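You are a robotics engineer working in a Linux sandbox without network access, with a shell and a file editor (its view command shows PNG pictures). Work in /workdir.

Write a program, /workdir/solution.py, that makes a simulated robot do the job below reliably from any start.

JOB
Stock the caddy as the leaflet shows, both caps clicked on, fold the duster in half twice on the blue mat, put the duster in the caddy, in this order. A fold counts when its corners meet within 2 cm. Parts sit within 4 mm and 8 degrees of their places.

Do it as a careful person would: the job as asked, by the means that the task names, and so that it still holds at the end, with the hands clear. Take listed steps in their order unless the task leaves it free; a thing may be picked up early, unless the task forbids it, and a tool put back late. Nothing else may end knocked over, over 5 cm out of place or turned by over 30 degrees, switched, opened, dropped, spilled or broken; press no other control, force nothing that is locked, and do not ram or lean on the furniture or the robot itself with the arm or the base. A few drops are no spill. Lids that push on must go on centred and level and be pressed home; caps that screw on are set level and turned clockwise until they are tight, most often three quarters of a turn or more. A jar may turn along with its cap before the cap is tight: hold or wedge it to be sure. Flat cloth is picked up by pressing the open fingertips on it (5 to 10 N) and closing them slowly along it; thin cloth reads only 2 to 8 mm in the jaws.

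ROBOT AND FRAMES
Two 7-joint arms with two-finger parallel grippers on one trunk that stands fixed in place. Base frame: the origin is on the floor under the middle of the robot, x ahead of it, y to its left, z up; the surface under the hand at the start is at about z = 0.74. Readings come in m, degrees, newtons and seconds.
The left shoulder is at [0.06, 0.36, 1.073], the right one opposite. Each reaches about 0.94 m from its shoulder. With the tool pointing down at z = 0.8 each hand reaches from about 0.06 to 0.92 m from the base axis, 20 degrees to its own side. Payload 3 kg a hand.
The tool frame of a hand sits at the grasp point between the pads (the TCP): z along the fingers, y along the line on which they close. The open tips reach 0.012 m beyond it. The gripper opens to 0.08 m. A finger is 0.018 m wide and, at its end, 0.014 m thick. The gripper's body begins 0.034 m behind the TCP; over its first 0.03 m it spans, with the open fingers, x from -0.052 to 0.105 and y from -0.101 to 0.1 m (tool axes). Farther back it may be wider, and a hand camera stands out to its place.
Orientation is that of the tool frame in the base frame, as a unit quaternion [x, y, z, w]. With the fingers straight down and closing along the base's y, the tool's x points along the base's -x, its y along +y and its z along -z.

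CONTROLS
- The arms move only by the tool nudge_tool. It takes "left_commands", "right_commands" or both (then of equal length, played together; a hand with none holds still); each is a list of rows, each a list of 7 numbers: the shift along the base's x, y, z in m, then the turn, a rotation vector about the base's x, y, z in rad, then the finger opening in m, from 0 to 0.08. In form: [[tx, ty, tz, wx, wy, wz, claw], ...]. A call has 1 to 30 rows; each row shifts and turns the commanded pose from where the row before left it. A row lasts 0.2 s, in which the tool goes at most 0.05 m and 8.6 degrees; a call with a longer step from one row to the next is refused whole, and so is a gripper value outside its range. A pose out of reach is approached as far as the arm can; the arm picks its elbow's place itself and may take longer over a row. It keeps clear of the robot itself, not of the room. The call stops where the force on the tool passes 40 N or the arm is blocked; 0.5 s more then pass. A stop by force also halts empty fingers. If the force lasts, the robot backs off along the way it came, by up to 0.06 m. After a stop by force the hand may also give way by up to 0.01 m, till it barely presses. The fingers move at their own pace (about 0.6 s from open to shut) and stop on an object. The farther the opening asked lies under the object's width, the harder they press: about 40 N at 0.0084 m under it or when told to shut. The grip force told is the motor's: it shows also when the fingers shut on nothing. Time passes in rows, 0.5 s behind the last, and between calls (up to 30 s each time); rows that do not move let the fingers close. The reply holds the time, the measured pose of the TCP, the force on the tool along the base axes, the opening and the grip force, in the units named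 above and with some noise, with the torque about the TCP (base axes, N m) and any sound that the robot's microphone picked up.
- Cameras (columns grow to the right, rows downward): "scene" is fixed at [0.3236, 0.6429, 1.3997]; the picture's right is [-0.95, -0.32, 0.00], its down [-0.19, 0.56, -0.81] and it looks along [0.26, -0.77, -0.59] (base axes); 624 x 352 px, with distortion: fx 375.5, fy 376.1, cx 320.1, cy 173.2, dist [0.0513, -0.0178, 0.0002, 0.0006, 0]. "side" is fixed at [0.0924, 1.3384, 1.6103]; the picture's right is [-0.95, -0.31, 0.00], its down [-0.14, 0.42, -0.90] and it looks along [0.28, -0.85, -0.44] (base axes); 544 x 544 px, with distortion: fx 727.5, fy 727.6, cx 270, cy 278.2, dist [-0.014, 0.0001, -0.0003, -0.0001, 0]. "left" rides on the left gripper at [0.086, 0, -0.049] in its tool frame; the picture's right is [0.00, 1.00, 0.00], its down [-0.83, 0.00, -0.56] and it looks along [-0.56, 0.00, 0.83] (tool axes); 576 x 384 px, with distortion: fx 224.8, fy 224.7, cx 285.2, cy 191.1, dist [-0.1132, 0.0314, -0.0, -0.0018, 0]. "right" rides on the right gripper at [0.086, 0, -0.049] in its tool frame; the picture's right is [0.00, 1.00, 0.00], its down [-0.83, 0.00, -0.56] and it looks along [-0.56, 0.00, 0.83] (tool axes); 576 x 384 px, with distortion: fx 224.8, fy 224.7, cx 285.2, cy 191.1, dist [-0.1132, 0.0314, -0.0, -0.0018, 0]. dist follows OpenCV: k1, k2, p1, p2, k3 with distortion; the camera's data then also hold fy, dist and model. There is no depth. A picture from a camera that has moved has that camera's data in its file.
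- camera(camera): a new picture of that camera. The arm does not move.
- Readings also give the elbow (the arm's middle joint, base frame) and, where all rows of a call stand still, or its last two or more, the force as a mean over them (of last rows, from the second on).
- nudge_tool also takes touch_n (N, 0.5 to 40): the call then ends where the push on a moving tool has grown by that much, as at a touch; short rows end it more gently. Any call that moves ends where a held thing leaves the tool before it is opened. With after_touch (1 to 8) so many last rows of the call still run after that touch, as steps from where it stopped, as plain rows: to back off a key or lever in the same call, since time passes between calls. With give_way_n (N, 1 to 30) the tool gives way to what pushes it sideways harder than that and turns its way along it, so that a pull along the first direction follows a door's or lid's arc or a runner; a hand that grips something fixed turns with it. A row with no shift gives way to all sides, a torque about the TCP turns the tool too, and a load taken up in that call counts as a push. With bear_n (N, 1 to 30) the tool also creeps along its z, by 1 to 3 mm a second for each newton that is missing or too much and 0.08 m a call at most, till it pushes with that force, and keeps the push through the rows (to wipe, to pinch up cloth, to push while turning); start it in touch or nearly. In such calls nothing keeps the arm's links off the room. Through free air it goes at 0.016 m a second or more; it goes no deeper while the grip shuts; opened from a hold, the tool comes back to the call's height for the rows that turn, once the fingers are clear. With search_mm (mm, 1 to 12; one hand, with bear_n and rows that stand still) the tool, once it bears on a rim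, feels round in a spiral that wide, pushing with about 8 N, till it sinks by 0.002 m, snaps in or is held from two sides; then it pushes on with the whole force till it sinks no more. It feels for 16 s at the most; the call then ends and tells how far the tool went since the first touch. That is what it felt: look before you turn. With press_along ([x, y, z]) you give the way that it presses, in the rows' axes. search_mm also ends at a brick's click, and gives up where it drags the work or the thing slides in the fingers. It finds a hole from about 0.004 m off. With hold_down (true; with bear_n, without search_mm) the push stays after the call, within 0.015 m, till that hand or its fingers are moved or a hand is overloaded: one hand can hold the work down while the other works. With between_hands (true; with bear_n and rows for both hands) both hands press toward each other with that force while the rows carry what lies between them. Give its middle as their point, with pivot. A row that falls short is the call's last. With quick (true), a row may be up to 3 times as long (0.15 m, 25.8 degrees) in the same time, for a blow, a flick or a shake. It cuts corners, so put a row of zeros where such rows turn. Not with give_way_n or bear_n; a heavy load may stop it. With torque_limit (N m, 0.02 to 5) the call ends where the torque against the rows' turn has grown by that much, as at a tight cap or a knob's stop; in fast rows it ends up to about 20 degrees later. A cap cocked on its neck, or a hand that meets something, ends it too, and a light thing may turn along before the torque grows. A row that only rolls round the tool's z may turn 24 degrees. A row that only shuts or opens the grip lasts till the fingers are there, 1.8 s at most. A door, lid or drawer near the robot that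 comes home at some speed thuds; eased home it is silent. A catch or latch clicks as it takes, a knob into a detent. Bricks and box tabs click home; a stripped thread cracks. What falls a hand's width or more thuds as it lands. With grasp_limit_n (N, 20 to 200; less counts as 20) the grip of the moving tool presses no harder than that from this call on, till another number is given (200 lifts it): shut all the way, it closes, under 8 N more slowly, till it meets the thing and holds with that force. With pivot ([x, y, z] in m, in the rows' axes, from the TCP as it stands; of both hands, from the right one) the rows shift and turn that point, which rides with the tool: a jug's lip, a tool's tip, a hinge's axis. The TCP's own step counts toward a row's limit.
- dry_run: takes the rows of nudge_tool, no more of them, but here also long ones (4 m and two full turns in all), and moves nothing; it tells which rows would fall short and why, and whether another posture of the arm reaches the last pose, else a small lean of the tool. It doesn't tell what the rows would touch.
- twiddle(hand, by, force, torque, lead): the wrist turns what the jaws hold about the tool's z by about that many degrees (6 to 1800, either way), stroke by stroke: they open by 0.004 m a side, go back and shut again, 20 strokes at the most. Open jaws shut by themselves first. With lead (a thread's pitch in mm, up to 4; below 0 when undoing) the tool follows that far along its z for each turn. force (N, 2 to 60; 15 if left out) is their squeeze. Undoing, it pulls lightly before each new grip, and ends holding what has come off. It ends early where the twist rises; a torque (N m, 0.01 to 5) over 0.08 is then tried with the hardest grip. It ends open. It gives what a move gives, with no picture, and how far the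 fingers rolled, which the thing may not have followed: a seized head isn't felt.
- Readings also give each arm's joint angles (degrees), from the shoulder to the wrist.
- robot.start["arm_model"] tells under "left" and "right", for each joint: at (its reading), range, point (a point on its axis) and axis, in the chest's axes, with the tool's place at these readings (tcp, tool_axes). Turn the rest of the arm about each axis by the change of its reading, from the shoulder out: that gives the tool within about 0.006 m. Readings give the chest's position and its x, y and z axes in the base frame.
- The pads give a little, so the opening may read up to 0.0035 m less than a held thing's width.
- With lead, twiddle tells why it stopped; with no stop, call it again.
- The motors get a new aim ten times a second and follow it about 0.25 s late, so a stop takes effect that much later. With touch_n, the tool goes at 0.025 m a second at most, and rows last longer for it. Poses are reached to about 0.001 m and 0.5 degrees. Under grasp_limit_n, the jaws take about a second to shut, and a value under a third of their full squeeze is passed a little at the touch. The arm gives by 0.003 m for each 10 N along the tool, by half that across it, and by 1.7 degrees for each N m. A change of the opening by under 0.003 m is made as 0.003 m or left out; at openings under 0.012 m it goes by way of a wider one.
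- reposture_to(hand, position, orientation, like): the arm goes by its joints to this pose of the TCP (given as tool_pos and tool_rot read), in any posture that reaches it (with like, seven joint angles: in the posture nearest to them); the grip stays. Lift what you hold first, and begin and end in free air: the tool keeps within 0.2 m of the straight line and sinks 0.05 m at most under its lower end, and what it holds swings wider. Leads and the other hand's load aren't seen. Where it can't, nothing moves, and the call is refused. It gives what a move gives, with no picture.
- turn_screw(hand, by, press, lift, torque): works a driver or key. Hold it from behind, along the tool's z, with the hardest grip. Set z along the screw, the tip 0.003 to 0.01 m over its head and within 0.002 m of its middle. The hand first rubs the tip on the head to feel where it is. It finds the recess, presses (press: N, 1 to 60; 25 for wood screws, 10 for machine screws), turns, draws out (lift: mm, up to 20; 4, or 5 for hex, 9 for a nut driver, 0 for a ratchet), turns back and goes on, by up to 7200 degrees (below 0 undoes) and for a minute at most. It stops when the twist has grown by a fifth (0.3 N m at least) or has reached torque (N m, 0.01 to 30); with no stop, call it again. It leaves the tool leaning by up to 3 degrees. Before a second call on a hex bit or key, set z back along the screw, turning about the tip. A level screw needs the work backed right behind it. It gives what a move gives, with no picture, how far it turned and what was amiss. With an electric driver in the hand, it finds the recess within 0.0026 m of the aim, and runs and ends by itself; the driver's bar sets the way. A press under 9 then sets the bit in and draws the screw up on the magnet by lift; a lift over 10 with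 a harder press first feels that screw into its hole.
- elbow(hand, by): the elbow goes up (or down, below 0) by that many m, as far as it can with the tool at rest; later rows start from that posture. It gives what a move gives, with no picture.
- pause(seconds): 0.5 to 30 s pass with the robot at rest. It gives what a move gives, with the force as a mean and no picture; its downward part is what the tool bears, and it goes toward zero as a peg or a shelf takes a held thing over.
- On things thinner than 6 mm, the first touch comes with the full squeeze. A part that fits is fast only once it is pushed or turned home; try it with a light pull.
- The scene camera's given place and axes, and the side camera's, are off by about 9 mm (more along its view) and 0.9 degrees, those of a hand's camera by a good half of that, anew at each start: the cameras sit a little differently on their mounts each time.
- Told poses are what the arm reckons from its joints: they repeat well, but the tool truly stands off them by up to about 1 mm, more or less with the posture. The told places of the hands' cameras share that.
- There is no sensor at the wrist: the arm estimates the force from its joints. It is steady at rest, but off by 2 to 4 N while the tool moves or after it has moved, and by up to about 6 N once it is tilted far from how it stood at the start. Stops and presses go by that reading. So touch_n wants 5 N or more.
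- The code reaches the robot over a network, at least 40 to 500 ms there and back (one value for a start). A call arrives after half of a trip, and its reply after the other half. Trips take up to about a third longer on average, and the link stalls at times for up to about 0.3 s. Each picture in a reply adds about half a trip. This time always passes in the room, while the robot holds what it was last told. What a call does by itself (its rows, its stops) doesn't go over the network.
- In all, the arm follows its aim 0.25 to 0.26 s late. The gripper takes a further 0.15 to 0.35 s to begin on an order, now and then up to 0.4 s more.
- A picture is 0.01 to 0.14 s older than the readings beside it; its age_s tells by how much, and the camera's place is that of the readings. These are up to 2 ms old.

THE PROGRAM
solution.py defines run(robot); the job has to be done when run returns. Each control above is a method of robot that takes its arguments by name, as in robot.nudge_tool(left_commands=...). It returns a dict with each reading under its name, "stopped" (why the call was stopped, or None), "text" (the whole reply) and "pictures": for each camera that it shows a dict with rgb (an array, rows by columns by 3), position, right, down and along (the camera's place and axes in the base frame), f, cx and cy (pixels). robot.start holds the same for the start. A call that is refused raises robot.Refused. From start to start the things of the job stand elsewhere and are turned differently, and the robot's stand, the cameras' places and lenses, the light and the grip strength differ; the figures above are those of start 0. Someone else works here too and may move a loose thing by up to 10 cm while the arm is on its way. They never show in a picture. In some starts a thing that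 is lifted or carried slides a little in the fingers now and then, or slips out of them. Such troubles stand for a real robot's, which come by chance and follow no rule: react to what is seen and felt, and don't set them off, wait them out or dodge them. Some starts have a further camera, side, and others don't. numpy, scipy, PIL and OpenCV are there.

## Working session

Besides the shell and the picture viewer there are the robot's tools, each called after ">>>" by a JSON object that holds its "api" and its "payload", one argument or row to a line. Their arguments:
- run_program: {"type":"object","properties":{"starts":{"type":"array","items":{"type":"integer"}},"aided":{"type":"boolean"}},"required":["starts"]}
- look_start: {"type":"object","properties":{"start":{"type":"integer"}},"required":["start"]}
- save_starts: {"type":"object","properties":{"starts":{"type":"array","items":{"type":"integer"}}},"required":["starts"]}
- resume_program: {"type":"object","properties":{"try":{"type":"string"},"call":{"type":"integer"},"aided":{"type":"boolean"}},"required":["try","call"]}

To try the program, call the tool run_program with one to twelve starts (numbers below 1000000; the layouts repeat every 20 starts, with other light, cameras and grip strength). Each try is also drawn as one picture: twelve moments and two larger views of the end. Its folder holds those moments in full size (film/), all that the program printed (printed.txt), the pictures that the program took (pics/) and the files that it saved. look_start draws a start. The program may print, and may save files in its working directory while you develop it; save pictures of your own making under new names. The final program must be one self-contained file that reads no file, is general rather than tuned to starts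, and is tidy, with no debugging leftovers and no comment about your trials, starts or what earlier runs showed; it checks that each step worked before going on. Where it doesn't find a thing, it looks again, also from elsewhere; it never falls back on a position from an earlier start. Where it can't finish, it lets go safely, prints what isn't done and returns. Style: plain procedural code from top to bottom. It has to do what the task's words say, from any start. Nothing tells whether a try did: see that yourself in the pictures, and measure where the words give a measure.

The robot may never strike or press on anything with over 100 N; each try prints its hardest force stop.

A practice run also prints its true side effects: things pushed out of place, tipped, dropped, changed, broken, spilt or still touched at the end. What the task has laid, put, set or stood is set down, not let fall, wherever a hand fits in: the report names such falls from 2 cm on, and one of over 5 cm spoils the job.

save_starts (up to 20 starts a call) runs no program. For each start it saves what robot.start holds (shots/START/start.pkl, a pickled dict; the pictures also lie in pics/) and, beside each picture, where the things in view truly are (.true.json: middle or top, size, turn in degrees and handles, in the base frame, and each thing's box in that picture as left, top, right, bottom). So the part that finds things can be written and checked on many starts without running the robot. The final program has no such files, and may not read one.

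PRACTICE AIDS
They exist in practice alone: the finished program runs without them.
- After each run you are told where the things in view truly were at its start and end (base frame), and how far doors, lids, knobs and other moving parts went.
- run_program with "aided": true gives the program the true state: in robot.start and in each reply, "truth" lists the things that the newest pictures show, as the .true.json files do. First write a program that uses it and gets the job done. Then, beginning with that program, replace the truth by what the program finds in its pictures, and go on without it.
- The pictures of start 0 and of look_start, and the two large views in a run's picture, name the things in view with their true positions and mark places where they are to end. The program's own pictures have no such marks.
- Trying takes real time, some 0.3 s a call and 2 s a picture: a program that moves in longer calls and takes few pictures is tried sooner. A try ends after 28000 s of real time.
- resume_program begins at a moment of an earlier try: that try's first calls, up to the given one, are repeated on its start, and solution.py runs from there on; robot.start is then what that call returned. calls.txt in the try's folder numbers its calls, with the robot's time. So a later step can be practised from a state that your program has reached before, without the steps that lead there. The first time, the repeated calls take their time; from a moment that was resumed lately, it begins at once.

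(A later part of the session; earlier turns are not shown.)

```bash
cd /workdir && cat src/c_things.py
```

```text
# ---------------------------------------------------------------- the things on the mat

MAT_SIZE = np.array([0.692, 0.717])
LEAFLET_HALF = 0.21
LEAFLET_RISE = np.array([0.134, 0.0, 0.265])     # from the foot of the board to its top

# The caddy's frame: the middle of the block with the holes, x away from the tray.
BLOCK_HALF = (0.032, 0.092)
BLOCK_TOP = 0.024
FLOOR = 0.004
TRAY_MIDDLE = -0.124
HOLES = [(0.066, 0.0168), (0.015, 0.0138), (-0.031, 0.0108), (-0.072, 0.0098)]     # y and radius

# In the leaflet's order, lengths in mm. bands: colour, from, to, radius; walls: from, to, radius;
# rings (edges on the near side) and crowns (edges on the far side): height, radius.
PARTS = {
    "screen spray": {
        "hole": 0, "radius": 16, "height": 96, "grip": 64,
        "bands": [("teal", 53, 68, 16), ("white", 28, 48, 16), ("white", 80, 93, 5)],
        "walls": [(4, 64, 16.1), (76, 82, 9.5), (85, 94, 6)],
        "rings": [(1, 15.5), (26, 16), (50, 16), (74.2, 9.5)], "crowns": [(96, 5.5)]},
    "spray cap": {
        "on": "screen spray", "seat": 74, "radius": 12.5, "height": 26, "grip": 17,
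        "bands": [("orange", 8, 22, 11), ("orange", 26, 26, -7)],
        "walls": [(2, 24, 12.5)], "rings": [(0, 12.5), (25.8, 11.8)], "crowns": [(25.5, 12.1)]},
    "swab tube": {
        "hole": 1, "radius": 13, "height": 71, "grip": 54,
        "bands": [("green", 31, 57, 13), ("white", 64, 70, 8)],
        "walls": [(4, 60, 13.1), (64, 68, 10.7)], "rings": [(1, 12.5), (28, 13), (60, 13)], "crowns": []},
    "tube cap": {
        "on": "swab tube", "seat": 62, "radius": 13.5, "height": 17, "grip": 14,
        "bands": [("green", 6, 14, 12), ("green", 17, 17, -8)],
        "walls": [(2, 15, 13.5)], "rings": [(0, 13.5), (16.8, 12.8)], "crowns": [(16.5, 13.1)]},
    "dusting brush": {
        "hole": 2, "radius": 10, "height": 75, "grip": 44,
        "bands": [("red", 12, 36, 10), ("black", 56, 70, 8)],
        "walls": [(4, 46, 10)], "rings": [(1, 9.5), (40, 10)], "crowns": []},
    "key cleaner": {
        "hole": 3, "radius": 9, "height": 80, "grip": 58,
        "bands": [("lilac", 22, 52, 9), ("white", 63, 77, 7)],
        "walls": [(4, 77, 9)], "rings": [(0, 8.5), (58, 9)], "crowns": [(80, 7.7)]},
}


def find_mat(views, rough=None):
    """The mat's near right corner and its yaw."""
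    def border(inset):
        ahead, across = np.linspace(0.03, 0.33, 8), np.linspace(0.03, MAT_SIZE[1] - 0.03, 16)
        return np.vstack([grid(inset, across, 0), grid(ahead, inset, 0), grid(ahead, MAT_SIZE[1] - inset, 0)])

    def pattern(insets):
        return [("blue", border(np.array(insets))), ("not blue", border(-np.array(insets)))]

    if rough is None:
        rough, _ = find_pattern(views, pattern([0.02]), (0.4, -0.5, 0), (0.36, 0.36, 16), (0.02, 0.02, 4), 1)
    return find_pattern(views, pattern([0.003, 0.008, 0.016]), rough, (0.024, 0.024, 4), (0.006, 0.006, 1), 2)


def on_mat(job, points):
    """Points as distances from the mat's near edge and from its right edge."""
    mat = job["mat"]
    return (np.asarray(points)[..., :2] - mat[:2]) @ np.array([heading(mat[2]), heading(mat[2] + 90)]).T


def mat_point(job, ahead, left):
    return placed([(ahead, left, 0)], job["mat"])[0, :2]


def board_points(across, up):
    return np.array([(0, y, 0) + k * LEAFLET_RISE for y in across for k in up])


def find_leaflet(job, views):
    """The middle of the foot of the leaflet's board, and its yaw."""
    def pattern(insets):
        insets, across, up = np.array(insets), np.linspace(-0.18, 0.18, 7), (0.05, 0.12, 0.2)
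        return [("grey", board_points(across, insets / 0.3)), ("blue", grid(-insets, across, 0)),
                ("grey", board_points(np.append(insets - LEAFLET_HALF, LEAFLET_HALF - insets), up)),
                ("not white", board_points(np.append(-insets - LEAFLET_HALF, LEAFLET_HALF + insets), up))]

    middle = (*mat_point(job, 0.44, 0.38), job["mat"][2])
    rough, _ = find_pattern(views, pattern([0.016]), middle, (0.16, 0.2, 20), (0.015, 0.015, 4), 1)
    return find_pattern(views, pattern([0.002, 0.006, 0.012]), rough, (0.02, 0.02, 4), (0.005, 0.005, 1), 2)


def find_caddy(views, middle, span):
    def pattern(inset):
        x, y = BLOCK_HALF
        back = TRAY_MIDDLE - y
        around = np.vstack([grid(np.linspace(back, x, 6), (-y - inset, y + inset), 0.012),
                            grid((back - inset, x + inset), np.linspace(-y, y, 5), 0.012)])
        return [("dark", grid((inset - x, x - inset), np.linspace(inset - y, y - inset, 5), BLOCK_TOP)),
                ("white", grid(TRAY_MIDDLE + np.array([-0.06, 0, 0.06]), (-0.06, 0, 0.06), FLOOR)),
                ("not grey", around)]

    rough, _ = find_pattern(views, pattern(0.018), middle, span, (0.02, 0.02, 12), 2)
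    return find_pattern(views, pattern(0.01) + pattern(0.004), rough, (0.012, 0.012, 6), (0.004, 0.004, 2), 2)


def hidden_by_parts(job, view, points, but=None):
    """Which points lie behind one of the standing parts."""
    hidden = np.zeros(len(points), bool)
    rays = view["place"] - points
    for name, (foot, axis) in job["parts"].items():
        if axis[2] > 0.5 and but not in (name, PARTS[name].get("on")) and name != PARTS.get(but, {}).get("on"):
            share = np.clip(((foot - points)[:, :2] * rays[:, :2]).sum(1) / (rays[:, :2] ** 2).sum(1), 0, 1)
            limit = (foot[2] + PARTS[name]["height"] / 1000 - points[:, 2]) / rays[:, 2]
            nearest = points + np.minimum(share, limit)[:, None] * rays
            gap = np.linalg.norm((nearest - foot)[:, :2], axis=1)
            hidden |= (limit > 0) & (gap < PARTS[name]["radius"] / 1000 + 0.003)
    return hidden


def hull_of(name, foot, axis):
    """Points all round a part."""
    side = unit(np.cross(axis, (0.6, 0.0, 0.8)))
    return np.array([foot + (z * axis + PARTS[name]["radius"] * heading(turn) @ [side, np.cross(axis, side)]) / 1000
                     for z in np.linspace(0, PARTS[name]["height"], 6) for turn in range(0, 360, 30)])


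def past_others(job, view, name):
    """The view without what the other known parts cover."""
    seen = view["masks"]["seen"].copy()
    for other, pose in job["parts"].items():
        hull = hull_of(other, *pose)
        if other != name and np.all((hull - view["place"]) @ view["axes"][2] > 0.01):
            cv2.fillConvexPoly(seen, cv2.convexHull(project(view, hull).astype(np.int32)), 0)
    return {**view, "masks": {**view["masks"], "seen": seen}}


def caddy_outline(view, pose):
    """The rims of the holes and those edges of the block that stand against the mat."""
    turn = np.linspace(0, 2 * np.pi, 24, endpoint=False)
    ring = np.c_[np.cos(turn), np.sin(turn), 0 * turn]
    x, y = BLOCK_HALF
    points = [(0, middle, BLOCK_TOP) + radius * ring for middle, radius in HOLES]
    outward = [ring] * len(HOLES)
    for edge, normal in ((grid(x, np.linspace(0.008 - y, y - 0.008, 24), BLOCK_TOP), (1, 0, 0)),
                         (grid(np.linspace(0.008 - x, x - 0.008, 10), y, BLOCK_TOP), (0, 1, 0)),
                         (grid(np.linspace(0.008 - x, x - 0.008, 10), -y, BLOCK_TOP), (0, -1, 0))):
        points.append(edge)
        outward.append(np.tile(normal, (len(edge), 1)))
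    points = placed(np.vstack(points), pose)
    outward = Rotation.from_euler("z", pose[2], degrees=True).apply(np.vstack(outward))
    visible = ((view["place"] - points) * outward).sum(axis=1) < -0.01
    visible[:len(HOLES) * len(turn)] = True
    return view, points, np.cross(UP, outward), visible


def unhidden(job, outline, but=None):
    """Which points of an outline neither the fingers nor other parts cover."""
    view, points = outline[:2]
    return (sample(view["masks"]["seen"], project(view, points)[None])[0] > 0.5) & ~hidden_by_parts(job, view, points, but)


def match_holes(view, rough):
    """The caddy's pose near a rough one at which the rims of its holes lie on the view's edges."""
    rims = caddy_outline(view, np.zeros(3))[1][:24 * len(HOLES)] - TABLE * UP
    plain = grid((-0.024, 0.024), np.linspace(-0.08, 0.08, 12), BLOCK_TOP)
    return find_pattern([view], [("edge", rims), ("not edge", plain), ("dark", plain)], rough, (0.03, 0.03, 9), (0.002, 0.002, 1.5), 2)[0]


def fit_caddy(job, view, pose):
    """The caddy's exact pose and the share of its outline that fits."""
    clear = caddy_outline(view, pose)[3] & unhidden(job, caddy_outline(view, pose))
    return fit_outlines(lambda values: [(*caddy_outline(view, values)[:3], clear)], pose, np.array([0.01, 0.01, 5]))


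def calibrate(job, views, rough):
    """The caddy's pose and the camera's mount on which the views agree, and the share of the outline that fits."""
    def disagreement(values):
        return np.concatenate([project(mounted(view, np.append(values[3:], np.zeros(4))), placed(holes, values[:3]))
                               - project(view, placed(holes, own)) for view, own in zip(views, poses)]).ravel()

    def outlines(values):
        return [(*caddy_outline(mounted(view, values[3:]), values[:3])[:3], visible) for view, visible in zip(views, clear)]

    holes = [(0, y, BLOCK_TOP) for y, _ in HOLES]
    poses = [match_holes(view, rough) for view in views]
    clear = [caddy_outline(view, own)[3] & unhidden(job, caddy_outline(view, own)) for view, own in zip(views, poses)]
    start = least_squares(disagreement, [*rough, 0, 0], x_scale=(0.001, 0.001, 1, 1, 1), loss="soft_l1").x
    return fit_outlines(outlines, np.append(start, np.zeros(4)), np.array([0.01, 0.01, 5, 4, 4, 5, 0.4, 0.4, 0.4]), (7, 5, 3, 2, 2))


def part_pattern(name):
    """Where the colours of a standing part show to a camera that lies toward x."""
    pattern = [(colour, np.array([(*radius * heading(turn), z) for z in np.linspace(low, high, 3)
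                                  for turn in (-35, 0, 35)]) / 1000)
               for colour, low, high, radius in PARTS[name]["bands"]]
    colour, low, high, _ = PARTS[name]["bands"][0]
    beside = PARTS[name]["radius"] + 8
    return pattern + [("not " + colour, grid(0, y, (low, high)) / 1000) for y in (-beside, beside)]


def rate_part(views, name, feet, axes):
    """How much the views look like the part with each foot and axis, and how many of them can tell."""
    feet, axes = np.broadcast_arrays(np.atleast_2d(feet), axes)
    total, count = 0.0, 0.0
    for view in views:
        toward = view["place"] - feet
        side = np.cross(axes, toward)
        slant = np.linalg.norm(side, axis=1) / np.linalg.norm(toward, axis=1)
        side /= np.linalg.norm(side, axis=1, keepdims=True) + 1e-9
        frames = np.stack([np.cross(side, axes), side, axes], axis=1)
        match, sight = colour_match(view, [(colour, feet[:, None] + points @ frames) for colour, points in part_pattern(name)])
        weight = (sight > 0.7) * (1.0 if "on" in PARTS[name] else np.clip((slant - 0.15) / 0.15, 0, 1))
        total, count = total + match * weight, count + weight
    return total / np.maximum(count, min(len(views), 2)), count


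def part_outline(view, name, foot, axis):
    """The outline of a round part and the edges between its colours."""
    part = PARTS[name]
    toward = view["place"] - foot
    toward = toward - (toward @ axis) * axis
    front = unit(toward)
    side = np.cross(axis, front)
    points, tangents = [], []

    def horizon(radius):
        return np.arccos(min(radius / 1000 / np.linalg.norm(toward), 0.95))

    def add(heights, radius, turns, upright):
        heights, turns = np.broadcast_arrays(heights, turns)
        outward = np.outer(np.cos(turns), front) + np.outer(np.sin(turns), side)
        points.append(foot + (np.outer(heights, axis) + radius * outward) / 1000)
        tangents.append(np.tile(axis, (len(turns), 1)) if upright else np.cross(axis, outward))

    for low, high, radius in part["walls"]:
        for sign in (-1, 1):
            add(np.linspace(low, high, (high - low) // 3 + 2), radius, sign * horizon(radius), True)
    for height, radius in part["rings"]:
        add(height, radius, np.linspace(-0.85, 0.85, 13) * horizon(radius), False)
    for height, radius in part["crowns"]:
        add(height, radius, np.pi + np.linspace(-0.8, 0.8, 13) * (np.pi - horizon(radius)), False)
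    return view, np.vstack(points), np.vstack(tangents)


def fit_part(job, views, name, pose_of, starts, spread, above=0.0):
    """The foot and axis, pose_of(values), that fit the edges above a height best, and the share that fits."""
    fits = []
    for start in starts:
        first = [part_outline(view, name, *pose_of(start)) for view in views]
        clear = [unhidden(job, outline, name) & (outline[1][:, 2] > TABLE + above - 0.001) for outline in first]
        fits.append(fit_outlines(
            lambda values: [(*part_outline(view, name, *pose_of(values)), seen) for view, seen in zip(views, clear)],
            start, np.array(spread)))
    values, share = max(fits, key=lambda fit: fit[1])
    return pose_of(values), share


def find_standing(job, views, name, middle, span):
    """Where near the middle the part most likely stands on the mat: its pose and a rating."""
    views = [past_others(job, view, name) for view in views]

    def rate(places):
        inside = np.all((on_mat(job, places) > 0) & (on_mat(job, places) < MAT_SIZE), axis=1)
        return inside * rate_part(views, name, np.c_[places, np.full(len(places), TABLE)], UP)[0]

    place, rating = best_pose(rate, middle[:2], (span, span), (0.006, 0.006))
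    nearest = sorted(views, key=lambda view: np.linalg.norm(view["place"] - at(place, 0))
                     - rate_part([view], name, at(place, 0), UP)[0][0])[:3]
    away = unit(place - nearest[0]["place"][:2])
    pose, share = fit_part(job, nearest, name, lambda xy: (at(xy, 0), UP),
                           [place + k * away for k in (0, -0.004, 0.004)], (0.005, 0.005))
    return pose, rating * min(1.0, share / 0.6)
```

```bash
cd /workdir && cat src/d_stock.py
```

```text
# ---------------------------------------------------------------- keeping the hand clear

# The hand as boxes in the tool frame: from x, to x, half the width in y, from and to how far behind the TCP.
HAND_BOXES = [(-0.024, 0.024, 0.103, 0.034, 0.11), (-0.033, 0.033, 0.103, 0.06, 0.15),
              (-0.053, 0.0, 0.022, 0.044, 0.1), (0.0, 0.107, 0.02, 0.038, 0.1)]
HAND_CORNERS = np.vstack([grid(box[:2], (-box[2], box[2]), (-box[3], -box[4])) for box in HAND_BOXES])
SHELF_CORNER = np.array([0.2, -0.03])            # of the shelves beside the table, from the mat's near right corner


def arm_points(hand, place, along):
    """Where the wrist and the elbow come to be, and the side to which the forearm bulges."""
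    knuckle = place - 0.207 * along - SHOULDERS[hand]
    outward = unit(knuckle - (knuckle @ along) * along)
    wrist = knuckle - 0.088 * outward
    span, way = np.linalg.norm(wrist), unit(wrist)
    ahead = (span ** 2 + 0.327 ** 2 - 0.393 ** 2) / (2 * span)
    elbow = ahead * way + np.sqrt(max(0.327 ** 2 - ahead ** 2, 0)) * unit(UP - way[2] * way)
    return wrist + SHOULDERS[hand], elbow + SHOULDERS[hand], np.cross(along, outward) * np.sign(SHOULDERS[hand][1])


def spare_reach(hand, place, angles):
    """How far the arm is from being stretched or folded up in this pose; negative where it cannot take it."""
    yaw, lean = np.append(angles, 0)[:2]
    if abs(yaw - middle_yaw(hand, place)) > 150 - abs(lean):
        return -1.0
    wrist = arm_points(hand, place, facing(*np.ravel(angles)).apply(UP))[0]
    span = np.linalg.norm(wrist - SHOULDERS[hand])
    return min(0.705 - span, span - 0.24)


def wrist_balls(hand, place, along):
    """Balls (x, y, z, radius) that fill the wrist and the forearm."""
    wrist, elbow, bulge = arm_points(hand, place, along)
    back = unit(elbow - wrist)
    return np.array([(*(place - behind * along), 0.048) for behind in (0.13, 0.16, 0.19, 0.22, 0.25)]
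                    + [(*wrist, 0.06), (*(wrist + 0.06 * bulge), 0.05), (*(wrist + 0.06 * bulge + 0.1 * back), 0.04),
                       (*(wrist + 0.2 * back), 0.065)])


def arm_balls(hand, place, angles):
    """The whole hand and forearm as balls, for the other hand to keep clear of."""
    turn = facing(*np.ravel(angles))
    skin = np.vstack([grid(np.linspace(low, high, 3), np.linspace(-half, half, int(half / 0.015) + 1), (-near, -far))
                      for low, high, half, near, far in HAND_BOXES])
    return np.vstack([np.c_[place + turn.apply(skin), np.zeros(len(skin))],
                      wrist_balls(hand, place, turn.apply(UP)) + (0, 0, 0, 0.022)])


def clearance(hand, place, angles, opening, points):
    """How near the hand and the forearm come to points or balls."""
    turn = facing(*np.ravel(angles))
    local = turn.inv().apply(points[:, :3] - place)
    fingers = [(-0.01, 0.01, opening / 2 + 0.015, -TIP, 0.01), (-0.012, 0.012, opening / 2 + 0.028, 0.01, 0.04)]
    gaps = [np.linalg.norm(points[:, :3] - ball[:3], axis=1) - ball[3] for ball in wrist_balls(hand, place, turn.apply(UP))]
    for low, high, half, near, far in HAND_BOXES + fingers:
        outside = np.abs(local - ((low + high) / 2, 0, -(near + far) / 2)) - ((high - low) / 2, half, (far - near) / 2)
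        gaps.append(np.linalg.norm(np.maximum(outside, 0), axis=1) + np.minimum(outside.max(axis=1), 0))
    return np.min(gaps - points[:, 3:].sum(axis=1), initial=1.0)


def room_around(job, hand, place, angles, opening, points):
    """How near the arm comes to the points, the table and the shelves."""
    turn = facing(*np.ravel(angles))
    wrist, elbow, _ = arm_points(hand, place, turn.apply(UP))
    corners = place + turn.apply(HAND_CORNERS)
    beyond = on_mat(job, np.vstack([corners, place - 0.26 * turn.apply(UP), wrist])) - SHELF_CORNER
    shelves = np.linalg.norm(np.maximum(beyond, 0), axis=1) + np.minimum(beyond.max(axis=1), 0)
    shelves[-2:] -= 0.052
    post = np.linalg.norm(on_mat(job, elbow) - SHELF_CORNER + 0.02) - 0.17
    return min(clearance(hand, place, angles, opening, points), shelves.min(), post, corners[:, 2].min() - TABLE)


def obstacles(job, but=()):
    """Points on the leaflet, the post of the shelves, the caddy and the parts."""
    board = board_points(np.linspace(-LEAFLET_HALF, LEAFLET_HALF, 22), np.linspace(0, 1, 16))
    prop = np.array([(0.193 - 0.1 * k, y, 0.185 * k) for y in (-0.19, 0.19) for k in np.linspace(0, 1, 8)])
    post = grid(*SHELF_CORNER, np.arange(0, 0.7, 0.015))
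    rim = np.linspace(-0.09, 0.09, 13)
    caddy = np.vstack([grid(np.linspace(-0.032, 0.032, 5), rim, BLOCK_TOP), grid(TRAY_MIDDLE - 0.09, rim, 0.02),
                       grid(TRAY_MIDDLE + rim, (-0.09, 0.09), 0.02)])
    points = [placed(np.vstack([board, prop]), job["leaflet"]), placed(post, job["mat"]), placed(caddy, job["caddy"])]
    return np.vstack(points + [hull_of(name, *pose) for name, pose in job["parts"].items() if name not in but])


def travel(job, hand, goal, angles, claw=None):
    """Goes up, across and down to the goal, on a way that keeps clear of everything; returns why it stopped."""
    angles = np.append(angles, [0, 0])[:3]
    start, start_angles, points = tool_pos(job, hand), tool_angles(job, hand), obstacles(job)
    inward = unit(mat_point(job, 0.1, 0.35) - (start + goal)[:2] / 2)
    ways = []
    for extra, aside in ((0, 0), (0.05, 0), (0, 0.07), (0.1, 0), (0.05, 0.07), (0.05, 0.14), (0.16, 0), (0.22, 0.07)):
        height = min(max(start[2], goal[2], TABLE + 0.13) + extra, max(start[2], goal[2], TABLE + 0.36)) - TABLE
        way = [(at(start, height), start_angles), (at(goal, height), angles), (goal, angles)]
        if aside:
            way[1:1] = [(at(start[:2] + aside * inward, height), start_angles), (at(goal[:2] + aside * inward, height), angles)]
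        gaps = [room_around(job, hand, first + k * (last - first), first_angles + k * (last_angles - first_angles), OPEN, points)
                for (first, first_angles), (last, last_angles) in zip(way, way[1:-1]) for k in np.linspace(0, 1, 13)]
        ways.append((min(gaps), way))
        if min(gaps) >= min(0.012, gaps[0] - 0.002, gaps[-1] - 0.002):
            break
    return follow(job, {hand: max(ways, key=lambda way: way[0])[1]}, claw=claw, rest=1) or tuck_elbow(job, hand)


def look_from(job, xy, height, yaw, lean=0.0):
    """A picture of the right hand's camera from about this pose, drawn toward the open mat where need be."""
    points, inward = obstacles(job), unit(mat_point(job, 0.15, 0.35) - xy[:2])
    for k in range(16):
        place = at(xy[:2] + 0.015 * k * inward, height)
        if room_around(job, "right", place, (yaw, lean), OPEN, points) > 0.015 and spare_reach("right", place, (yaw, lean)) > 0:
            break
    travel(job, "right", place, (yaw, lean))
    return look(job, "right")


def best_angles(job, place, opening, but, leans, lift):
    """The yaw and lean with which the right hand has most room at a place and above it."""
    points = obstacles(job, but)
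    points = points[np.linalg.norm(points[:, :2] - place[:2], axis=1) < 0.35]
    yaw_now, outward = tool_angles(job, "right")[0], middle_yaw("right", place) - 45

    def merit(angles):
        reach = min(spare_reach("right", place + rise * UP, angles) for rise in (0, lift))
        if reach < 0:
            return reach - 1
        room = min(room_around(job, "right", place + rise * UP, angles, opening, points) for rise in (0, lift / 2, lift))
        from_duster = clearance("right", place, angles, opening, job["heap"])
        bumps = sum(np.linalg.norm(place[:2] - spot[:2]) < 0.03 and np.abs(angles - tried).max() < 25 for spot, tried in job["bumps"])
        return (min(room, 0.016) + 0.3 * min(from_duster, 0.012) + 0.2 * min(reach, 0.015) - 1e-4 * abs(angles[1])
                - 1e-5 * abs(angles[0] - yaw_now) - 4e-5 * max(abs(angles[0] - outward) - 80, 0) - 0.02 * bumps)

    return max(grid(outward + np.arange(-105, 186, 7.5), leans), key=merit)


# ---------------------------------------------------------------- stocking the caddy

def find_heap(job, views):
    """Points inside the crumpled duster."""
    points = placed(grid(np.arange(0, 0.5, 0.012), np.arange(0, MAT_SIZE[1], 0.012), (0.005, 0.02, 0.035, 0.05)), job["mat"])
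    pixels = [project(view, points)[:, None] for view in views]
    seen = np.array([sample(view["masks"]["seen"], own)[:, 0] for view, own in zip(views, pixels)])
    yellow = np.array([sample(view["masks"]["yellow"], own)[:, 0] for view, own in zip(views, pixels)])
    return points[(yellow * seen).sum(axis=0) > np.maximum(0.8 * seen.sum(axis=0), 1.5)]


def survey(job):
    """Finds the mat, the leaflet, the caddy and the parts, and how the right hand's camera sits on its mount."""
    views = [make_view(job, hand, job["now"]["pictures"][hand]) for hand in HANDS]
    follow(job, {hand: [(at(tool_pos(job, hand), 0.38), None)] for hand in HANDS})
    for ahead in (0.42, 0.58, 0.32):
        follow(job, {"left": [(at((ahead, 0.32), 0.38), -70)], "right": [(at((ahead, -0.2), 0.4), (0, -15))]}, rest=1)
        views += [look(job, hand) for hand in HANDS]
        job["mat"], mat_rating = find_mat(views)
        job["caddy"], caddy_rating = find_caddy(views, (*mat_point(job, 0.25, 0.25), 0), (0.24, 0.24, 180))
        if min(mat_rating, caddy_rating) > 0.4:
            break
    else:
        raise RuntimeError("the mat or the caddy was not found")
    job["leaflet"], _ = find_leaflet(job, views)
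    views += [look_from(job, mat_point(job, ahead, left), 0.26, yaw) for ahead, left, yaw in ((0.16, 0.42, 0), (0.3, 0.28, 0))]
    for _ in range(3):
        close = [look_from(job, job["caddy"][:2] + ahead * heading(yaw), height, yaw)
                 for yaw, height, ahead in ((0, 0.24, 0.0), (-75, 0.13, 0.02), (0, 0.13, 0.0), (0, 0.13, 0.07), (80, 0.13, 0.02))]
        values, share = calibrate(job, close, find_caddy(close, job["caddy"], (0.12, 0.12, 36))[0])
        print("calib", values.round(3), round(share, 2))
        if share > 0.75:
            break
        job["caddy"], _ = find_caddy(close[-1:], job["caddy"], (0.12, 0.12, 36))
    else:
        raise RuntimeError("the holes of the caddy were not found")
    job["caddy"], job["mount"]["right"] = values[:3], values[3:]
    views = [mounted(view, values[3:]) for view in views[1:-2:2] + views[-2:] + close]
    job["mat"], _ = find_mat(views, job["mat"])
    job["leaflet"], _ = find_leaflet(job, views)
    job["heap"] = find_heap(job, views)
    job["duster"] = job["heap"].mean(axis=0)[:2] if len(job["heap"]) else mat_point(job, 0.2, 0.5)
    for name in PARTS:
        pose, rating = find_standing(job, views, name, mat_point(job, 0.3, 0.33), 0.33)
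        print(name, pose[0].round(4), round(rating, 2))
        if rating > 0.2:
            job["parts"][name] = pose


def update_things(job, view, held=None):
    """Follows the caddy and the loose parts that the view shows, in case someone has moved them."""
    pose, share = fit_caddy(job, view, job["caddy"])
    outline = caddy_outline(view, job["caddy"])
    near = np.linalg.norm(view["place"][:2] - job["caddy"][:2]) < 0.22
    if near and share < 0.5 and unhidden(job, outline).mean() > 0.5:
        pose, share = fit_caddy(job, view, match_holes(view, find_caddy([view], job["caddy"], (0.12, 0.12, 48))[0]))
        print("caddy sought", pose, share)
    if near and share > 0.6 and unhidden(job, outline).mean() > 0.4:
        job["caddy"] = pose
        job["parts"].update({name: (seat_of(job, name), UP) for name in job["stocked"]})
    for name, (foot, axis) in list(job["parts"].items()):
        rating, count = rate_part([past_others(job, view, name)], name, foot, axis)
        if name not in job["stocked"] + [held] and count[0] > 0.9 and rating[0] < 0.2:
            pose, rating = find_standing(job, [view], name, foot, 0.12)
            print("  moved?", name, pose[0].round(4), round(rating, 2))
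            if rating > 0.55:
                job["parts"][name] = pose


def search_part(job, name):
    """Looks for a part from one place after another."""
    views = []
    job["parts"].pop(name, None)
    for ahead, left, yaw in ((0.14, 0.36, 0), (0.28, 0.2, 0), (0.24, 0.42, -60), (0.2, 0.36, 80), (0.08, 0.2, 20)):
        views.append(look_from(job, mat_point(job, ahead, left), 0.24, yaw))
        pose, rating = find_standing(job, views, name, mat_point(job, 0.3, 0.33), 0.38)
        print("  search", name, pose[0].round(4), round(rating, 2))
        if len(views) > 1 and rating > 0.4:
            job["parts"][name] = pose
            return
    raise RuntimeError(f"the {name} was not found")


def seat_of(job, name):
    """Where the foot of a part belongs."""
    part = PARTS[name]
    if "on" in part:
        return seat_of(job, part["on"]) + part["seat"] / 1000 * UP
    return placed([(0, HOLES[part["hole"]][0], FLOOR)], job["caddy"])[0]


def pick_part(job, name):
    """Grips a standing part; returns its foot and axis in the tool frame, or None."""
    part = PARTS[name]
    width, grip = part["radius"] / 500, part["grip"] / 1000
    opening = width + 0.018
    hover = max(0.125, part["height"] / 1000 + 0.035)
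    for _ in range(4):
        if name not in job["parts"]:
            search_part(job, name)
        before = {other: pose[0] for other, pose in job["parts"].items()}
        angles = best_angles(job, at(before[name], grip), opening, [name], (0, 10, 20, 30, -15, -30), 0.12)
        side = heading(angles[0] + 90)
        side = 0.05 * side * np.sign(side @ (mat_point(job, 0.15, 0.35) - before[name][:2])) * (angles[1] < -10)
        travel(job, "right", at(before[name][:2] + side, hover), angles, opening)
        view = look(job, "right")
        update_things(job, view)
        pose, rating = find_standing(job, [view], name, job["parts"][name][0], 0.02)
        print("hover", name, angles.round(), pose[0].round(4), round(rating, 2))
        if rating < 0.4:
            del job["parts"][name]
            continue
        job["parts"][name] = pose
        if all(np.linalg.norm(job["parts"][other][0] - foot) < 0.006 for other, foot in before.items()):
            break
    else:
        return None

    grip = max(grip, 0.014 + 0.006 * abs(np.sin(np.radians(angles[1]))))
    if follow(job, {"right": [(at(pose[0], hover), angles), (at(pose[0], grip), angles)]}, step=0.02, rest=1):
        job["bumps"].append((pose[0], angles))
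        return None
    set_claw(job, ["right"], 0, grasp_limit_n=24 if "on" in part else 30)
    print("  grip", tool_pos(job, "right"), jaw_width(job, "right"))
    if abs(jaw_width(job, "right") - width + 0.001) > 0.004:
        set_claw(job, ["right"], opening)
        return None
    del job["parts"][name]
    into_tool = tool_rot(job, "right").inv()
    return into_tool.apply(pose[0] - tool_pos(job, "right")) * (1, 0, 1), unit(into_tool.apply(UP) * (1, 0, 1))


def held_pose(job, held):
    return tool_pos(job, "right") + tool_rot(job, "right").apply(held[0]), tool_rot(job, "right").apply(held[1])


def still_held(job, name):
    return jaw_width(job, "right") > 0.008


def track_held(job, view, name, held):
    """How the part lies in the fingers now: it may have slid or swung between the pads."""
    def slid(values):
        values = np.asarray(values, float)
        swing = Rotation.from_rotvec(values[..., 3:] * (0, 1, 0), degrees=True)
        return swing.apply(held[0]) + values[..., :3], swing.apply(held[1])

    def pose_of(values):
        return held_pose(job, slid(values))

    (foot, axis), share = fit_part(job, [view], name, pose_of, [np.zeros(4)], (0.0005, 0.0003, 0.0015, 0.3))
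    first = share
    if share < 0.8:
        rough, _ = best_pose(lambda values: rate_part([view], name, *pose_of(values))[0],
                             (0, 0, 0.004, 0), (0.009, 0, 0.021, 40), (0.003, 1, 0.003, 5))
        starts = [rough + (x, 0, -0.6 * x, swing) for x in (-0.004, 0, 0.004) for swing in (-6, 0, 6)]
        starts += [(0, 0, down, swing) for down in (0, 0.003, 0.006) for swing in (-6, 0, 6)]
        moved, moved_share = fit_part(job, [view], name, pose_of, starts, (0.002, 0.0003, 0.003, 6))
        if moved_share > share + 0.12:
            (foot, axis), share = moved, moved_share
    into_tool = tool_rot(job, "right").inv()
    new = into_tool.apply(foot - tool_pos(job, "right")), into_tool.apply(axis)
    print("  held", round(first, 2), round(share, 2), ((new[0] - held[0]) * 1000).round(1), (57.3 * (new[1] - held[1])).round(1))
    return new, share


def bring_over(job, held, goal, yaw):
    """The hand's place and angles that set the held part upright with its foot at the goal."""
    angles = (yaw, np.degrees(np.arctan2(-held[1][0], -held[1][2])))
    return goal - facing(*angles).apply(held[0]), angles


def push_home(job, name, held, seat):
    """Lowers the part into its hole or clicks the cap on; returns whether it is home."""
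    def left_to_go():
        return held_pose(job, held)[0][2] - seat[2]

    is_cap = "on" in PARTS[name]
    job["heard"] = ""
    shift(job, "right", -(left_to_go() + 0.004) * UP, step=0.0025, touch_n=6)
    print("  touch", round(left_to_go(), 4), job["heard"], ((held_pose(job, held)[0] - seat) * 1000).round(1))
    if left_to_go() > 0.006:
        play(job, {"right": [[0] * 7] * 4}, bear_n=6, search_mm=4, press_along=[0, 0, -1])
        shift(job, "right", -(left_to_go() + 0.004) * UP, step=0.0025, touch_n=6)
        print("  searched", round(left_to_go(), 4), job["heard"], ((held_pose(job, held)[0] - seat) * 1000).round(1))
    if is_cap and "snap" not in job["heard"] and left_to_go() < 0.006:
        shift(job, "right", -(left_to_go() + 0.011) * UP, step=0.0015, touch_n=28)
        print("  pressed", round(left_to_go(), 4), job["heard"])
    return "snap" in job["heard"] if is_cap else left_to_go() < 0.006


def is_seated(job, view, name):
    """Whether the view shows the part in its place; its exact foot is noted."""
    seat = seat_of(job, name)
    (foot, _), share = fit_part(job, [view], name, lambda xy: (np.append(xy, seat[2]), UP), [seat[:2]], (0.003, 0.003), BLOCK_TOP + 0.003)
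    print("  seated", name, ((foot - seat) * 1000).round(1), round(share, 2))
    return share > 0.5 and np.linalg.norm(foot - seat) < 0.008


def place_part(job, name, held):
    """Carries the held part to its place and lets go of it there."""
    part = PARTS[name]
    base = part.get("on")
    opening = part["radius"] / 500 + 0.012
    mouth = (PARTS[base]["height"] - part["seat"]) / 1000 if base else BLOCK_TOP - FLOOR
    shift(job, "right", (TABLE + 0.118 - held_pose(job, held)[0][2]) * UP, step=0.025)
    for _ in range(4):
        if not still_held(job, name):
            break
        place, (_, lean) = bring_over(job, held, seat_of(job, name), 0)
        yaw = best_angles(job, at(seat_of(job, name), place[2] - TABLE), opening, [base], [lean], 0.06)[0]
        if travel(job, "right", *bring_over(job, held, seat_of(job, name) + (mouth + 0.015) * UP, yaw)) and still_held(job, name):
            job["bumps"].append((seat_of(job, name), (yaw, lean)))
            continue
        if not still_held(job, name):
            break
        view, planned = look(job, "right"), seat_of(job, name)
        held, _ = track_held(job, view, name, held)
        job["parts"][name] = held_pose(job, held)
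        update_things(job, view, name)
        del job["parts"][name]
        seat = seat_of(job, name)
        print("  over", yaw.round(), job["caddy"].round(4))
        if np.linalg.norm(seat - planned) > 0.008:
            continue
        move(job, "right", *bring_over(job, held, seat + (mouth + 0.003) * UP, yaw), step=0.006, rest=1)
        if push_home(job, name, held, seat):
            break
        shift(job, "right", (mouth + 0.02) * UP, step=0.01)
    else:
        raise RuntimeError(f"the {name} does not go into its place")
    set_claw(job, ["right"], opening)
    move(job, "right", at(tool_pos(job, "right"), max(0.135, tool_pos(job, "right")[2] - TABLE)), step=0.02, rest=1)


def stock_part(job, name):
    for _ in range(6):
        held = pick_part(job, name)
        if held is None:
            continue
        place_part(job, name, held)
        view = look(job, "right")
        update_things(job, view)
        if is_seated(job, view, name):
            job["stocked"].append(name)
            job["parts"][name] = (seat_of(job, name), UP)
            return
    raise RuntimeError(f"the {name} is not in its place")
```

```bash
cd /workdir && cat src/t_common.py src/t_all.py src/t_fold.py src/t_points.py src/t_x.py b.sh ed.py rs.py ll.sh pt.py cm.py; ls runs | tail -20
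```

```text
def say(job, tag, hand='right'):
    n=job['now']
    print(tag, n['clock'], n[hand+'_tool_pos'], n[hand+'_wrist_force'], n[hand+'_gripper_width'], n[hand+'_gripper_force'], (n['stopped'] or '')[:20])
def begin(robot):
    return {'robot': robot, 'now': robot.start, 'claw': {h: (0.0 if robot.start[h+'_gripper_force']>3 else min(0.08,robot.start[h+'_gripper_width'])) for h in HANDS}, 'T': {}, 'heard':'',
      'balance':{}, 'mount':{h:np.zeros(6) for h in HANDS}, 'parts':{}, 'stocked':[], 'bumps':[], 'misses':[], 'heap':np.zeros((0,3))}
_play = play
def play(job, rows, **o):
    s = _play(job, rows, **o)
    if s and 'as much as was asked' not in s: print('STOP', job['now']['clock'], s)
    x={k:v for k,v in job['now'].items() if not k.startswith(('left_','right_','chest','text','clock','stopped','pict','truth','arm_m','head','stops so')) and 'joints allow' not in k}
    if x: print('NOTE', job['now']['clock'], x)
    return s
def dump(job):
    print('STATE', repr({k:(job[k].round(5).tolist()) for k in ('mat','leaflet','caddy')}|{'mount':job['mount']['right'].round(4).tolist()}))
ROUNDS=12
def snap(job,cam):
    r=job['robot'].camera(camera=cam)
    for t in r.get('truth',[]):
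        if t['name']=='duster': job['T']=t
    return r
_look=look
def look(job,hand):
    real=job['robot']
    class Spy:
        def camera(self,camera):
            r=real.camera(camera=camera); job['rgb']=r['pictures'][camera]['rgb']
            for t in r.get('truth',[]):
                if t['name']=='duster': job['T']=t
            return r
    job['robot']=Spy()
    try: return _look(job,hand)
    finally: job['robot']=real
def report(job,outline):
    job['n']=job.get('n',0)+1
    Q=corners_of(outline); C=np.array(job['T'].get('own_corners',np.zeros((4,3))))[:,:2]
    gaps=[int(1000*np.linalg.norm(C[i]-C[k])) for i in range(4) for k in range(i) if np.linalg.norm(C[i]-C[k])<.1]
    print('SEE',job['n'],job['now']['clock'],job['T'].get('lies_open'),job['T'].get('top_z'),cs(job),'Q',str((Q*1000).round().astype(int).tolist()).replace(',',''),(sides_of(Q)*1000).round(),gaps)
    draw(job,outline,{},{})
def draw(job,outline,spots,angles):
    if spots: print(' grip',{h:(spots[h].round(3).tolist(),np.round(angles[h]).tolist()) for h in spots})
    c=(outline.min(0)+outline.max(0))/2; t=np.arange(-0.2,0.2,0.00125)[:320]
    X=np.stack(np.broadcast_arrays(c[0]-t[:,None],c[1]-t[None,:],TABLE+0.002),-1)
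    im=cv2.remap(job['rgb'][:,:,::-1].copy(),project(job['view'],X).astype(np.float32),None,cv2.INTER_CUBIC)
    px=lambda p:(int(round((c[1]-p[1]+.2)*800)),int(round((c[0]-p[0]+.2)*800)))
    for p in outline[::3]: cv2.circle(im,px(p),0,(255,255,255),-1)
    for i,p in enumerate(job['T'].get('own_corners',[])): cv2.circle(im,px(p),2,(0,0,255),-1); cv2.putText(im,str(i),px(p),0,.4,(0,0,255))
    for h,p in spots.items():
        d=heading(angles[h][0]+90)*0.015; cv2.line(im,px(p-d),px(p+d),(255,0,0) if h=='left' else (0,160,0),2)
    cv2.imwrite(f"see{job['n']:02d}.png",im)
    np.savez(f"see{job['n']:02d}.npz",outline=outline,corners=np.array(job['T'].get('own_corners',[])))
def restore(job,st):
    for k in ('mat','leaflet','caddy'): job[k]=np.array(st[k])
    job['mount']['right']=np.array(st['mount']); job['stocked']=list(PARTS); job['parts']={n:(seat_of(job,n),UP) for n in PARTS}
    job['duster']=mat_point(job,0.16,0.5)

ST0={'mat':[0.40096,-0.51544,0.24],'leaflet':[0.85336,-0.1006,3.24],'caddy':[0.66621,-0.38576,-0.154],'mount':[0.5074,-0.5396,-6.2138,0.3376,0.5252,-0.4082]}
def corners(job): return np.array(job['T']['own_corners'])[:,:2]
def cs(job): return ' '.join('(%d %d %d)'%tuple(np.round((np.array(c)-(0,0,TABLE))*1000)) for c in job['T'].get('own_corners',[]))
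def shot(job,*hands):
    for h in hands: snap(job,h); job['k']=job.get('k',0)+1
    print('  C',job['now']['clock'],cs(job),[((tool_pos(job,h)-(0,0,TABLE))*1000).round().astype(int).tolist() for h in hands if h in HANDS])
ST65={'mat': [0.4012, -0.566, 0.2], 'leaflet': [0.77987, -0.16947, 0.8], 'caddy': [0.6852, -0.46599, 0.6997], 'mount': [-2.5823, 1.8713, 1.4882, 0.5059, -0.0078, -0.2412]}
ST30={'mat': [0.4488, -0.5168, -0.13333], 'leaflet': [0.86785, -0.08232, 0.13333], 'caddy': [0.61677, -0.43639, -97.46314], 'mount': [2.3467, 0.7201, 8.7258, 0.2787, -0.5084, -0.4847]}
ST31={'mat': [0.1984, -0.5168, -0.06667], 'leaflet': [0.65084, -0.12531, 0.73333], 'caddy': [0.46602, -0.38559, 0.04623], 'mount': [-2.3548, 5.9405, -3.1353, 0.3147, -0.094, -0.0953]}
ST58={'mat': [0.349, -0.5666, -0.2], 'leaflet': [0.79432, -0.18014, 0.0], 'caddy': [0.50188, -0.48377, -92.15363], 'mount': [-0.9503, -2.4721, 5.1102, -0.4904, 0.2965, -0.0078]}
def cloth(job,tries=3,need=2):
    for _ in range(tries):
        ok=fold_once(job,spread_duster(job)); print('FOLD1',ok)
        if ok and fold_again(job,job['outline']):
            print('FOLD2'); need-=1
            if need>0 and _<tries-1: continue
            draw_into_tray(job,job['outline'])
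            v=look_from(job,job['duster']+(-0.02,0.06),0.2,-30); job['view']=v; report(job,duster_outline(job,v,0.008)); print('END'); return
def resumed(robot):
    job=begin(robot); job['t0']=min(POINTS,key=lambda t:abs(t-robot.start['clock'])); restore(job,POINTS[job['t0']]); dump(job)
    job['duster']=(tool_pos(job,'right')+tool_rot(job,'right').apply(CAMERA_PLACE))[:2]
    return job

def run(robot):
    job = begin(robot)
    try:
        survey(job)
        for name in PARTS:
            stock_part(job, name)
        dump(job); print('STOCKED', job['now']['clock'])
        cloth(job)
    except RuntimeError as e: print('FAILED', e)
    print(' '*2500)

def run(robot):
    job = resumed(robot)
    try:
        o=see_duster(job)
        if area_of(o)>0.05: print(fold_once(job,o))
        if area_of(job['outline'])>0.028: print(fold_again(job,job['outline']))
    except RuntimeError as e: print('FAILED',e)
    print(' '*2500)
POINTS={}
POINTS[436.1]={'mat': [0.4012, -0.5668, 0.0], 'leaflet': [0.8682, -0.3038, 1.6], 'caddy': [0.66623, -0.43673, -0.09877], 'mount': [2.2221, 0.7397, 5.2716, -0.0115, -0.45, 0.4077]} # 031_start36 call 188
POINTS[368.2]={'mat': [0.3988, -0.5152, 0.0], 'leaflet': [0.84747, -0.1882, -2.93333], 'caddy': [0.6666, -0.38523, 0.06448], 'mount': [3.1656, -7.4316, -4.9054, -0.2062, -0.1084, -0.0921]} # 031_start32 call 172
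POINTS[457.1]={'mat': [0.4988, -0.5164, 0.0], 'leaflet': [0.9083, -0.0524, -9.1], 'caddy': [0.72464, -0.42785, -40.12002], 'mount': [1.7521, 0.685, 6.2023, -0.3024, -0.4449, 0.1615]} # 031_start62 call 206
POINTS[417.8]={'mat': [0.3988, -0.5152, 0.0], 'leaflet': [0.84747, -0.1882, -2.93333], 'caddy': [0.6666, -0.38523, 0.06448], 'mount': [3.1656, -7.4316, -4.9054, -0.2062, -0.1084, -0.0921]} # 036_start32 call 189

def run(robot):
    job = resumed(robot)
    c=corners_of(see_duster(job)); way=unit(c[3]-c[0]); yaw=bearing(way)-90; spot=c[1:3].mean(0)-0.008*heading(yaw)+0.003*way
    op=0.05; F=8
    hover_over(job,{'right':spot},{'right':np.array([yaw,-25,0])},op)
    press_on(job,['right'],F)
    play(job,{'right':[[0]*6+[w] for w in np.linspace(op,0.0,8)[1:]]},bear_n=F,grasp_limit_n=200); shot(job,'right'); say(job,'shut')
    move(job,'right',at(spot-(0.01,0),0.07),(yaw,-5),step=0.01,rest=2); shot(job,'right'); say(job,'up')
    move(job,'right',at(spot-(0.08,0),0.22),(yaw,20),step=0.01,rest=3)
    move(job,'left',at(spot+(-0.08,0.28),0.2),(-90,20),claw=0.08); shot(job,'left')
    for l in (35,50,35):
        move(job,'right',at(spot-(0.08,0),0.22),(yaw,l),step=0.01,rest=4); shot(job,'left')
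    park(job,'left')
    spot=spot-(0.08,0)
    p=[(at(spot-k*way,h),(yaw,l)) for k,h,l in ((-0.16,0.22,35),(-0.16,0.19,35),(-0.02,0.16,35),(0.08,0.11,30),(0.16,0.032,20))]
    follow(job,{'right':p},step=0.015); shot(job,'right')
    let_go(job,['right']); job['duster']=spot-0.07*way; see_duster(job)
    print(' '*2500)
cd /workdir; cat src/[a-s]_*.py src/t_points.py src/t_common.py src/t_$1.py > solution.py; python -m py_compile solution.py
def sub(f,a,b):
    f='/workdir/src/'+{'a':'a_motion','b':'b_vision','c':'c_things','d':'d_stock','e':'e_cloth','f':'f_fold','g':'g_run','t':'t_common'}.get(f,f)+'.py'
    s=open(f).read(); assert s.count(a)==1,(f,a,s.count(a)); open(f,'w').write(s.replace(a,b))
def fun(f,name,new):
    """replace top-level function `name` by new text"""
    import re
    f='/workdir/src/'+{'a':'a_motion','b':'b_vision','c':'c_things','d':'d_stock','e':'e_cloth','f':'f_fold','g':'g_run','t':'t_common'}.get(f,f)+'.py'
    s=open(f).read(); a=s.index('def '+name+'(' if s.startswith('def '+name+'(') else '\ndef '+name+'(')+1
    m=re.search(r'\n+(?=[^\s])',s[a:]); b=a+m.start() if m else len(s)
    new=new.strip('\n')
    s=s[:a]+new+(s[b:] or '\n') if new else s[:a]+s[b:].lstrip('\n')
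    open(f,'w').write(s)
# rs.py try t [state_try] : registers the last nudge call at or before time t as a resume point (src/t_points.py)
import sys,re,os
d,t=sys.argv[1],float(sys.argv[2]); sd=sys.argv[3] if len(sys.argv)>3 else d
c=[l.split() for l in open(f'runs/{d}/calls.txt')]
c=[x for x in c if x[-1] in('nudge_tool','reposture_to') and float(x[1])<=t][-1]
st=[l for l in open(f'runs/{sd}/printed.txt') if l.startswith('STATE')][0][6:].strip()
if not os.path.exists('src/t_points.py'): open('src/t_points.py','w').write('POINTS={}\n')
open('src/t_points.py','a').write(f'POINTS[{c[1]}]={st} # {d} call {c[0]}\n')
print(d,'call',c[0],'t',c[1])
# ll.sh N : logs of last N runs, short
cd /workdir; for d in $(ls -d runs/* | tail -$1); do echo "== $d"; grep -v -E '^ *$|^STATE' $d/printed.txt | sed -E 's/stopped in row [0-9]+//; s/; the commanded.*//' | cut -c1-230; done; date
# pt.py run:t[:x0,y0,x1,y1] ... -> crops of hand pictures nearest to the times, v/a.png ; run:sN = see pic
import sys,glob,os,cv2,numpy as np
ims=[]
for a in sys.argv[1:]:
    r,t,*box=a.split(':'); d=glob.glob('runs/'+r+'*')[0]
    if t[0]=='s': im=cv2.imread(f'{d}/see{int(t[1:]):02d}.png')
    else:
        ts=[float(l.split()[1]) for l in open(d+'/calls.txt') if l.split()[-1]=='camera']
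        fs=sorted((f for f in glob.glob(d+'/pics/*.png') if not os.path.basename(f).startswith('000')),key=lambda f:int(os.path.basename(f).split('_')[0]))
        ts=ts[len(ts)-len(fs):]; f=fs[int(np.argmin(np.abs(np.array(ts)-float(t))))]
        im=cv2.imread(f)
        if 'scene' not in f and 'side' not in f: im=cv2.rotate(im,cv2.ROTATE_180)
        x0,y0,x1,y1=map(int,box[0].split(',')) if box else (170,60,410,300); im=im[y0:y1,x0:x1]
    im=cv2.resize(np.clip(im*1.3,0,255).astype(np.uint8),(380,380),interpolation=cv2.INTER_CUBIC); cv2.putText(im,a,(2,12),0,.45,(0,0,255)); ims.append(im)
n=min(4,len(ims))
while len(ims)%n: ims.append(ims[0]*0)
cv2.imwrite('v/a.png',np.vstack([np.hstack(ims[i:i+n]) for i in range(0,len(ims),n)]))
# cm.py rundir [first last] : crops of hand pics (around the fingertips) + scene crops + see pics -> v/a.png
import sys,glob,cv2,numpy as np,os
d=sys.argv[1]; ims=[]
fs=sorted(f for f in glob.glob(d+'/pics/*.png') if not os.path.basename(f).startswith('000'))
nc=sum(l.split()[-1]=='camera' for l in open(d+'/calls.txt')); pick=[int(a) for a in sys.argv[2:]]
for i,f in enumerate(fs):
    if pick and i not in pick: continue
    import json; J=json.load(open(f[:-4]+'.json'))
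    if not pick and J['along'][2]<-0.97 and J['position'][2]>0.95: continue
    im=cv2.imread(f)
    if 'scene' in f: im=im[:,100:540]
    elif 'side' not in f: im=cv2.rotate(im,cv2.ROTATE_180)[0:240,140:440]
    im=cv2.resize(np.clip(im*1.35,0,255).astype(np.uint8),(320,256),interpolation=cv2.INTER_CUBIC); cv2.putText(im,os.path.basename(f)[:9],(2,12),0,.45,(0,0,255)); ims.append(im)
for f in sorted(glob.glob(d+'/see*.png'))[1:]: ims.append(cv2.imread(f)[32:288])
while len(ims)%5: ims.append(ims[0]*0)
cv2.imwrite('v/a.png',np.vstack([np.hstack(ims[i:i+5]) for i in range(0,len(ims),5)]))
029_start50
029_start55
029_start58
030_start65
031_start21
031_start32
031_start36
031_start37
031_start62
031_start70
032_start70
033_start70
034_start70
035_start36
036_start32
037_start32
038_start32
039_start32
040_start32
041_start32
```

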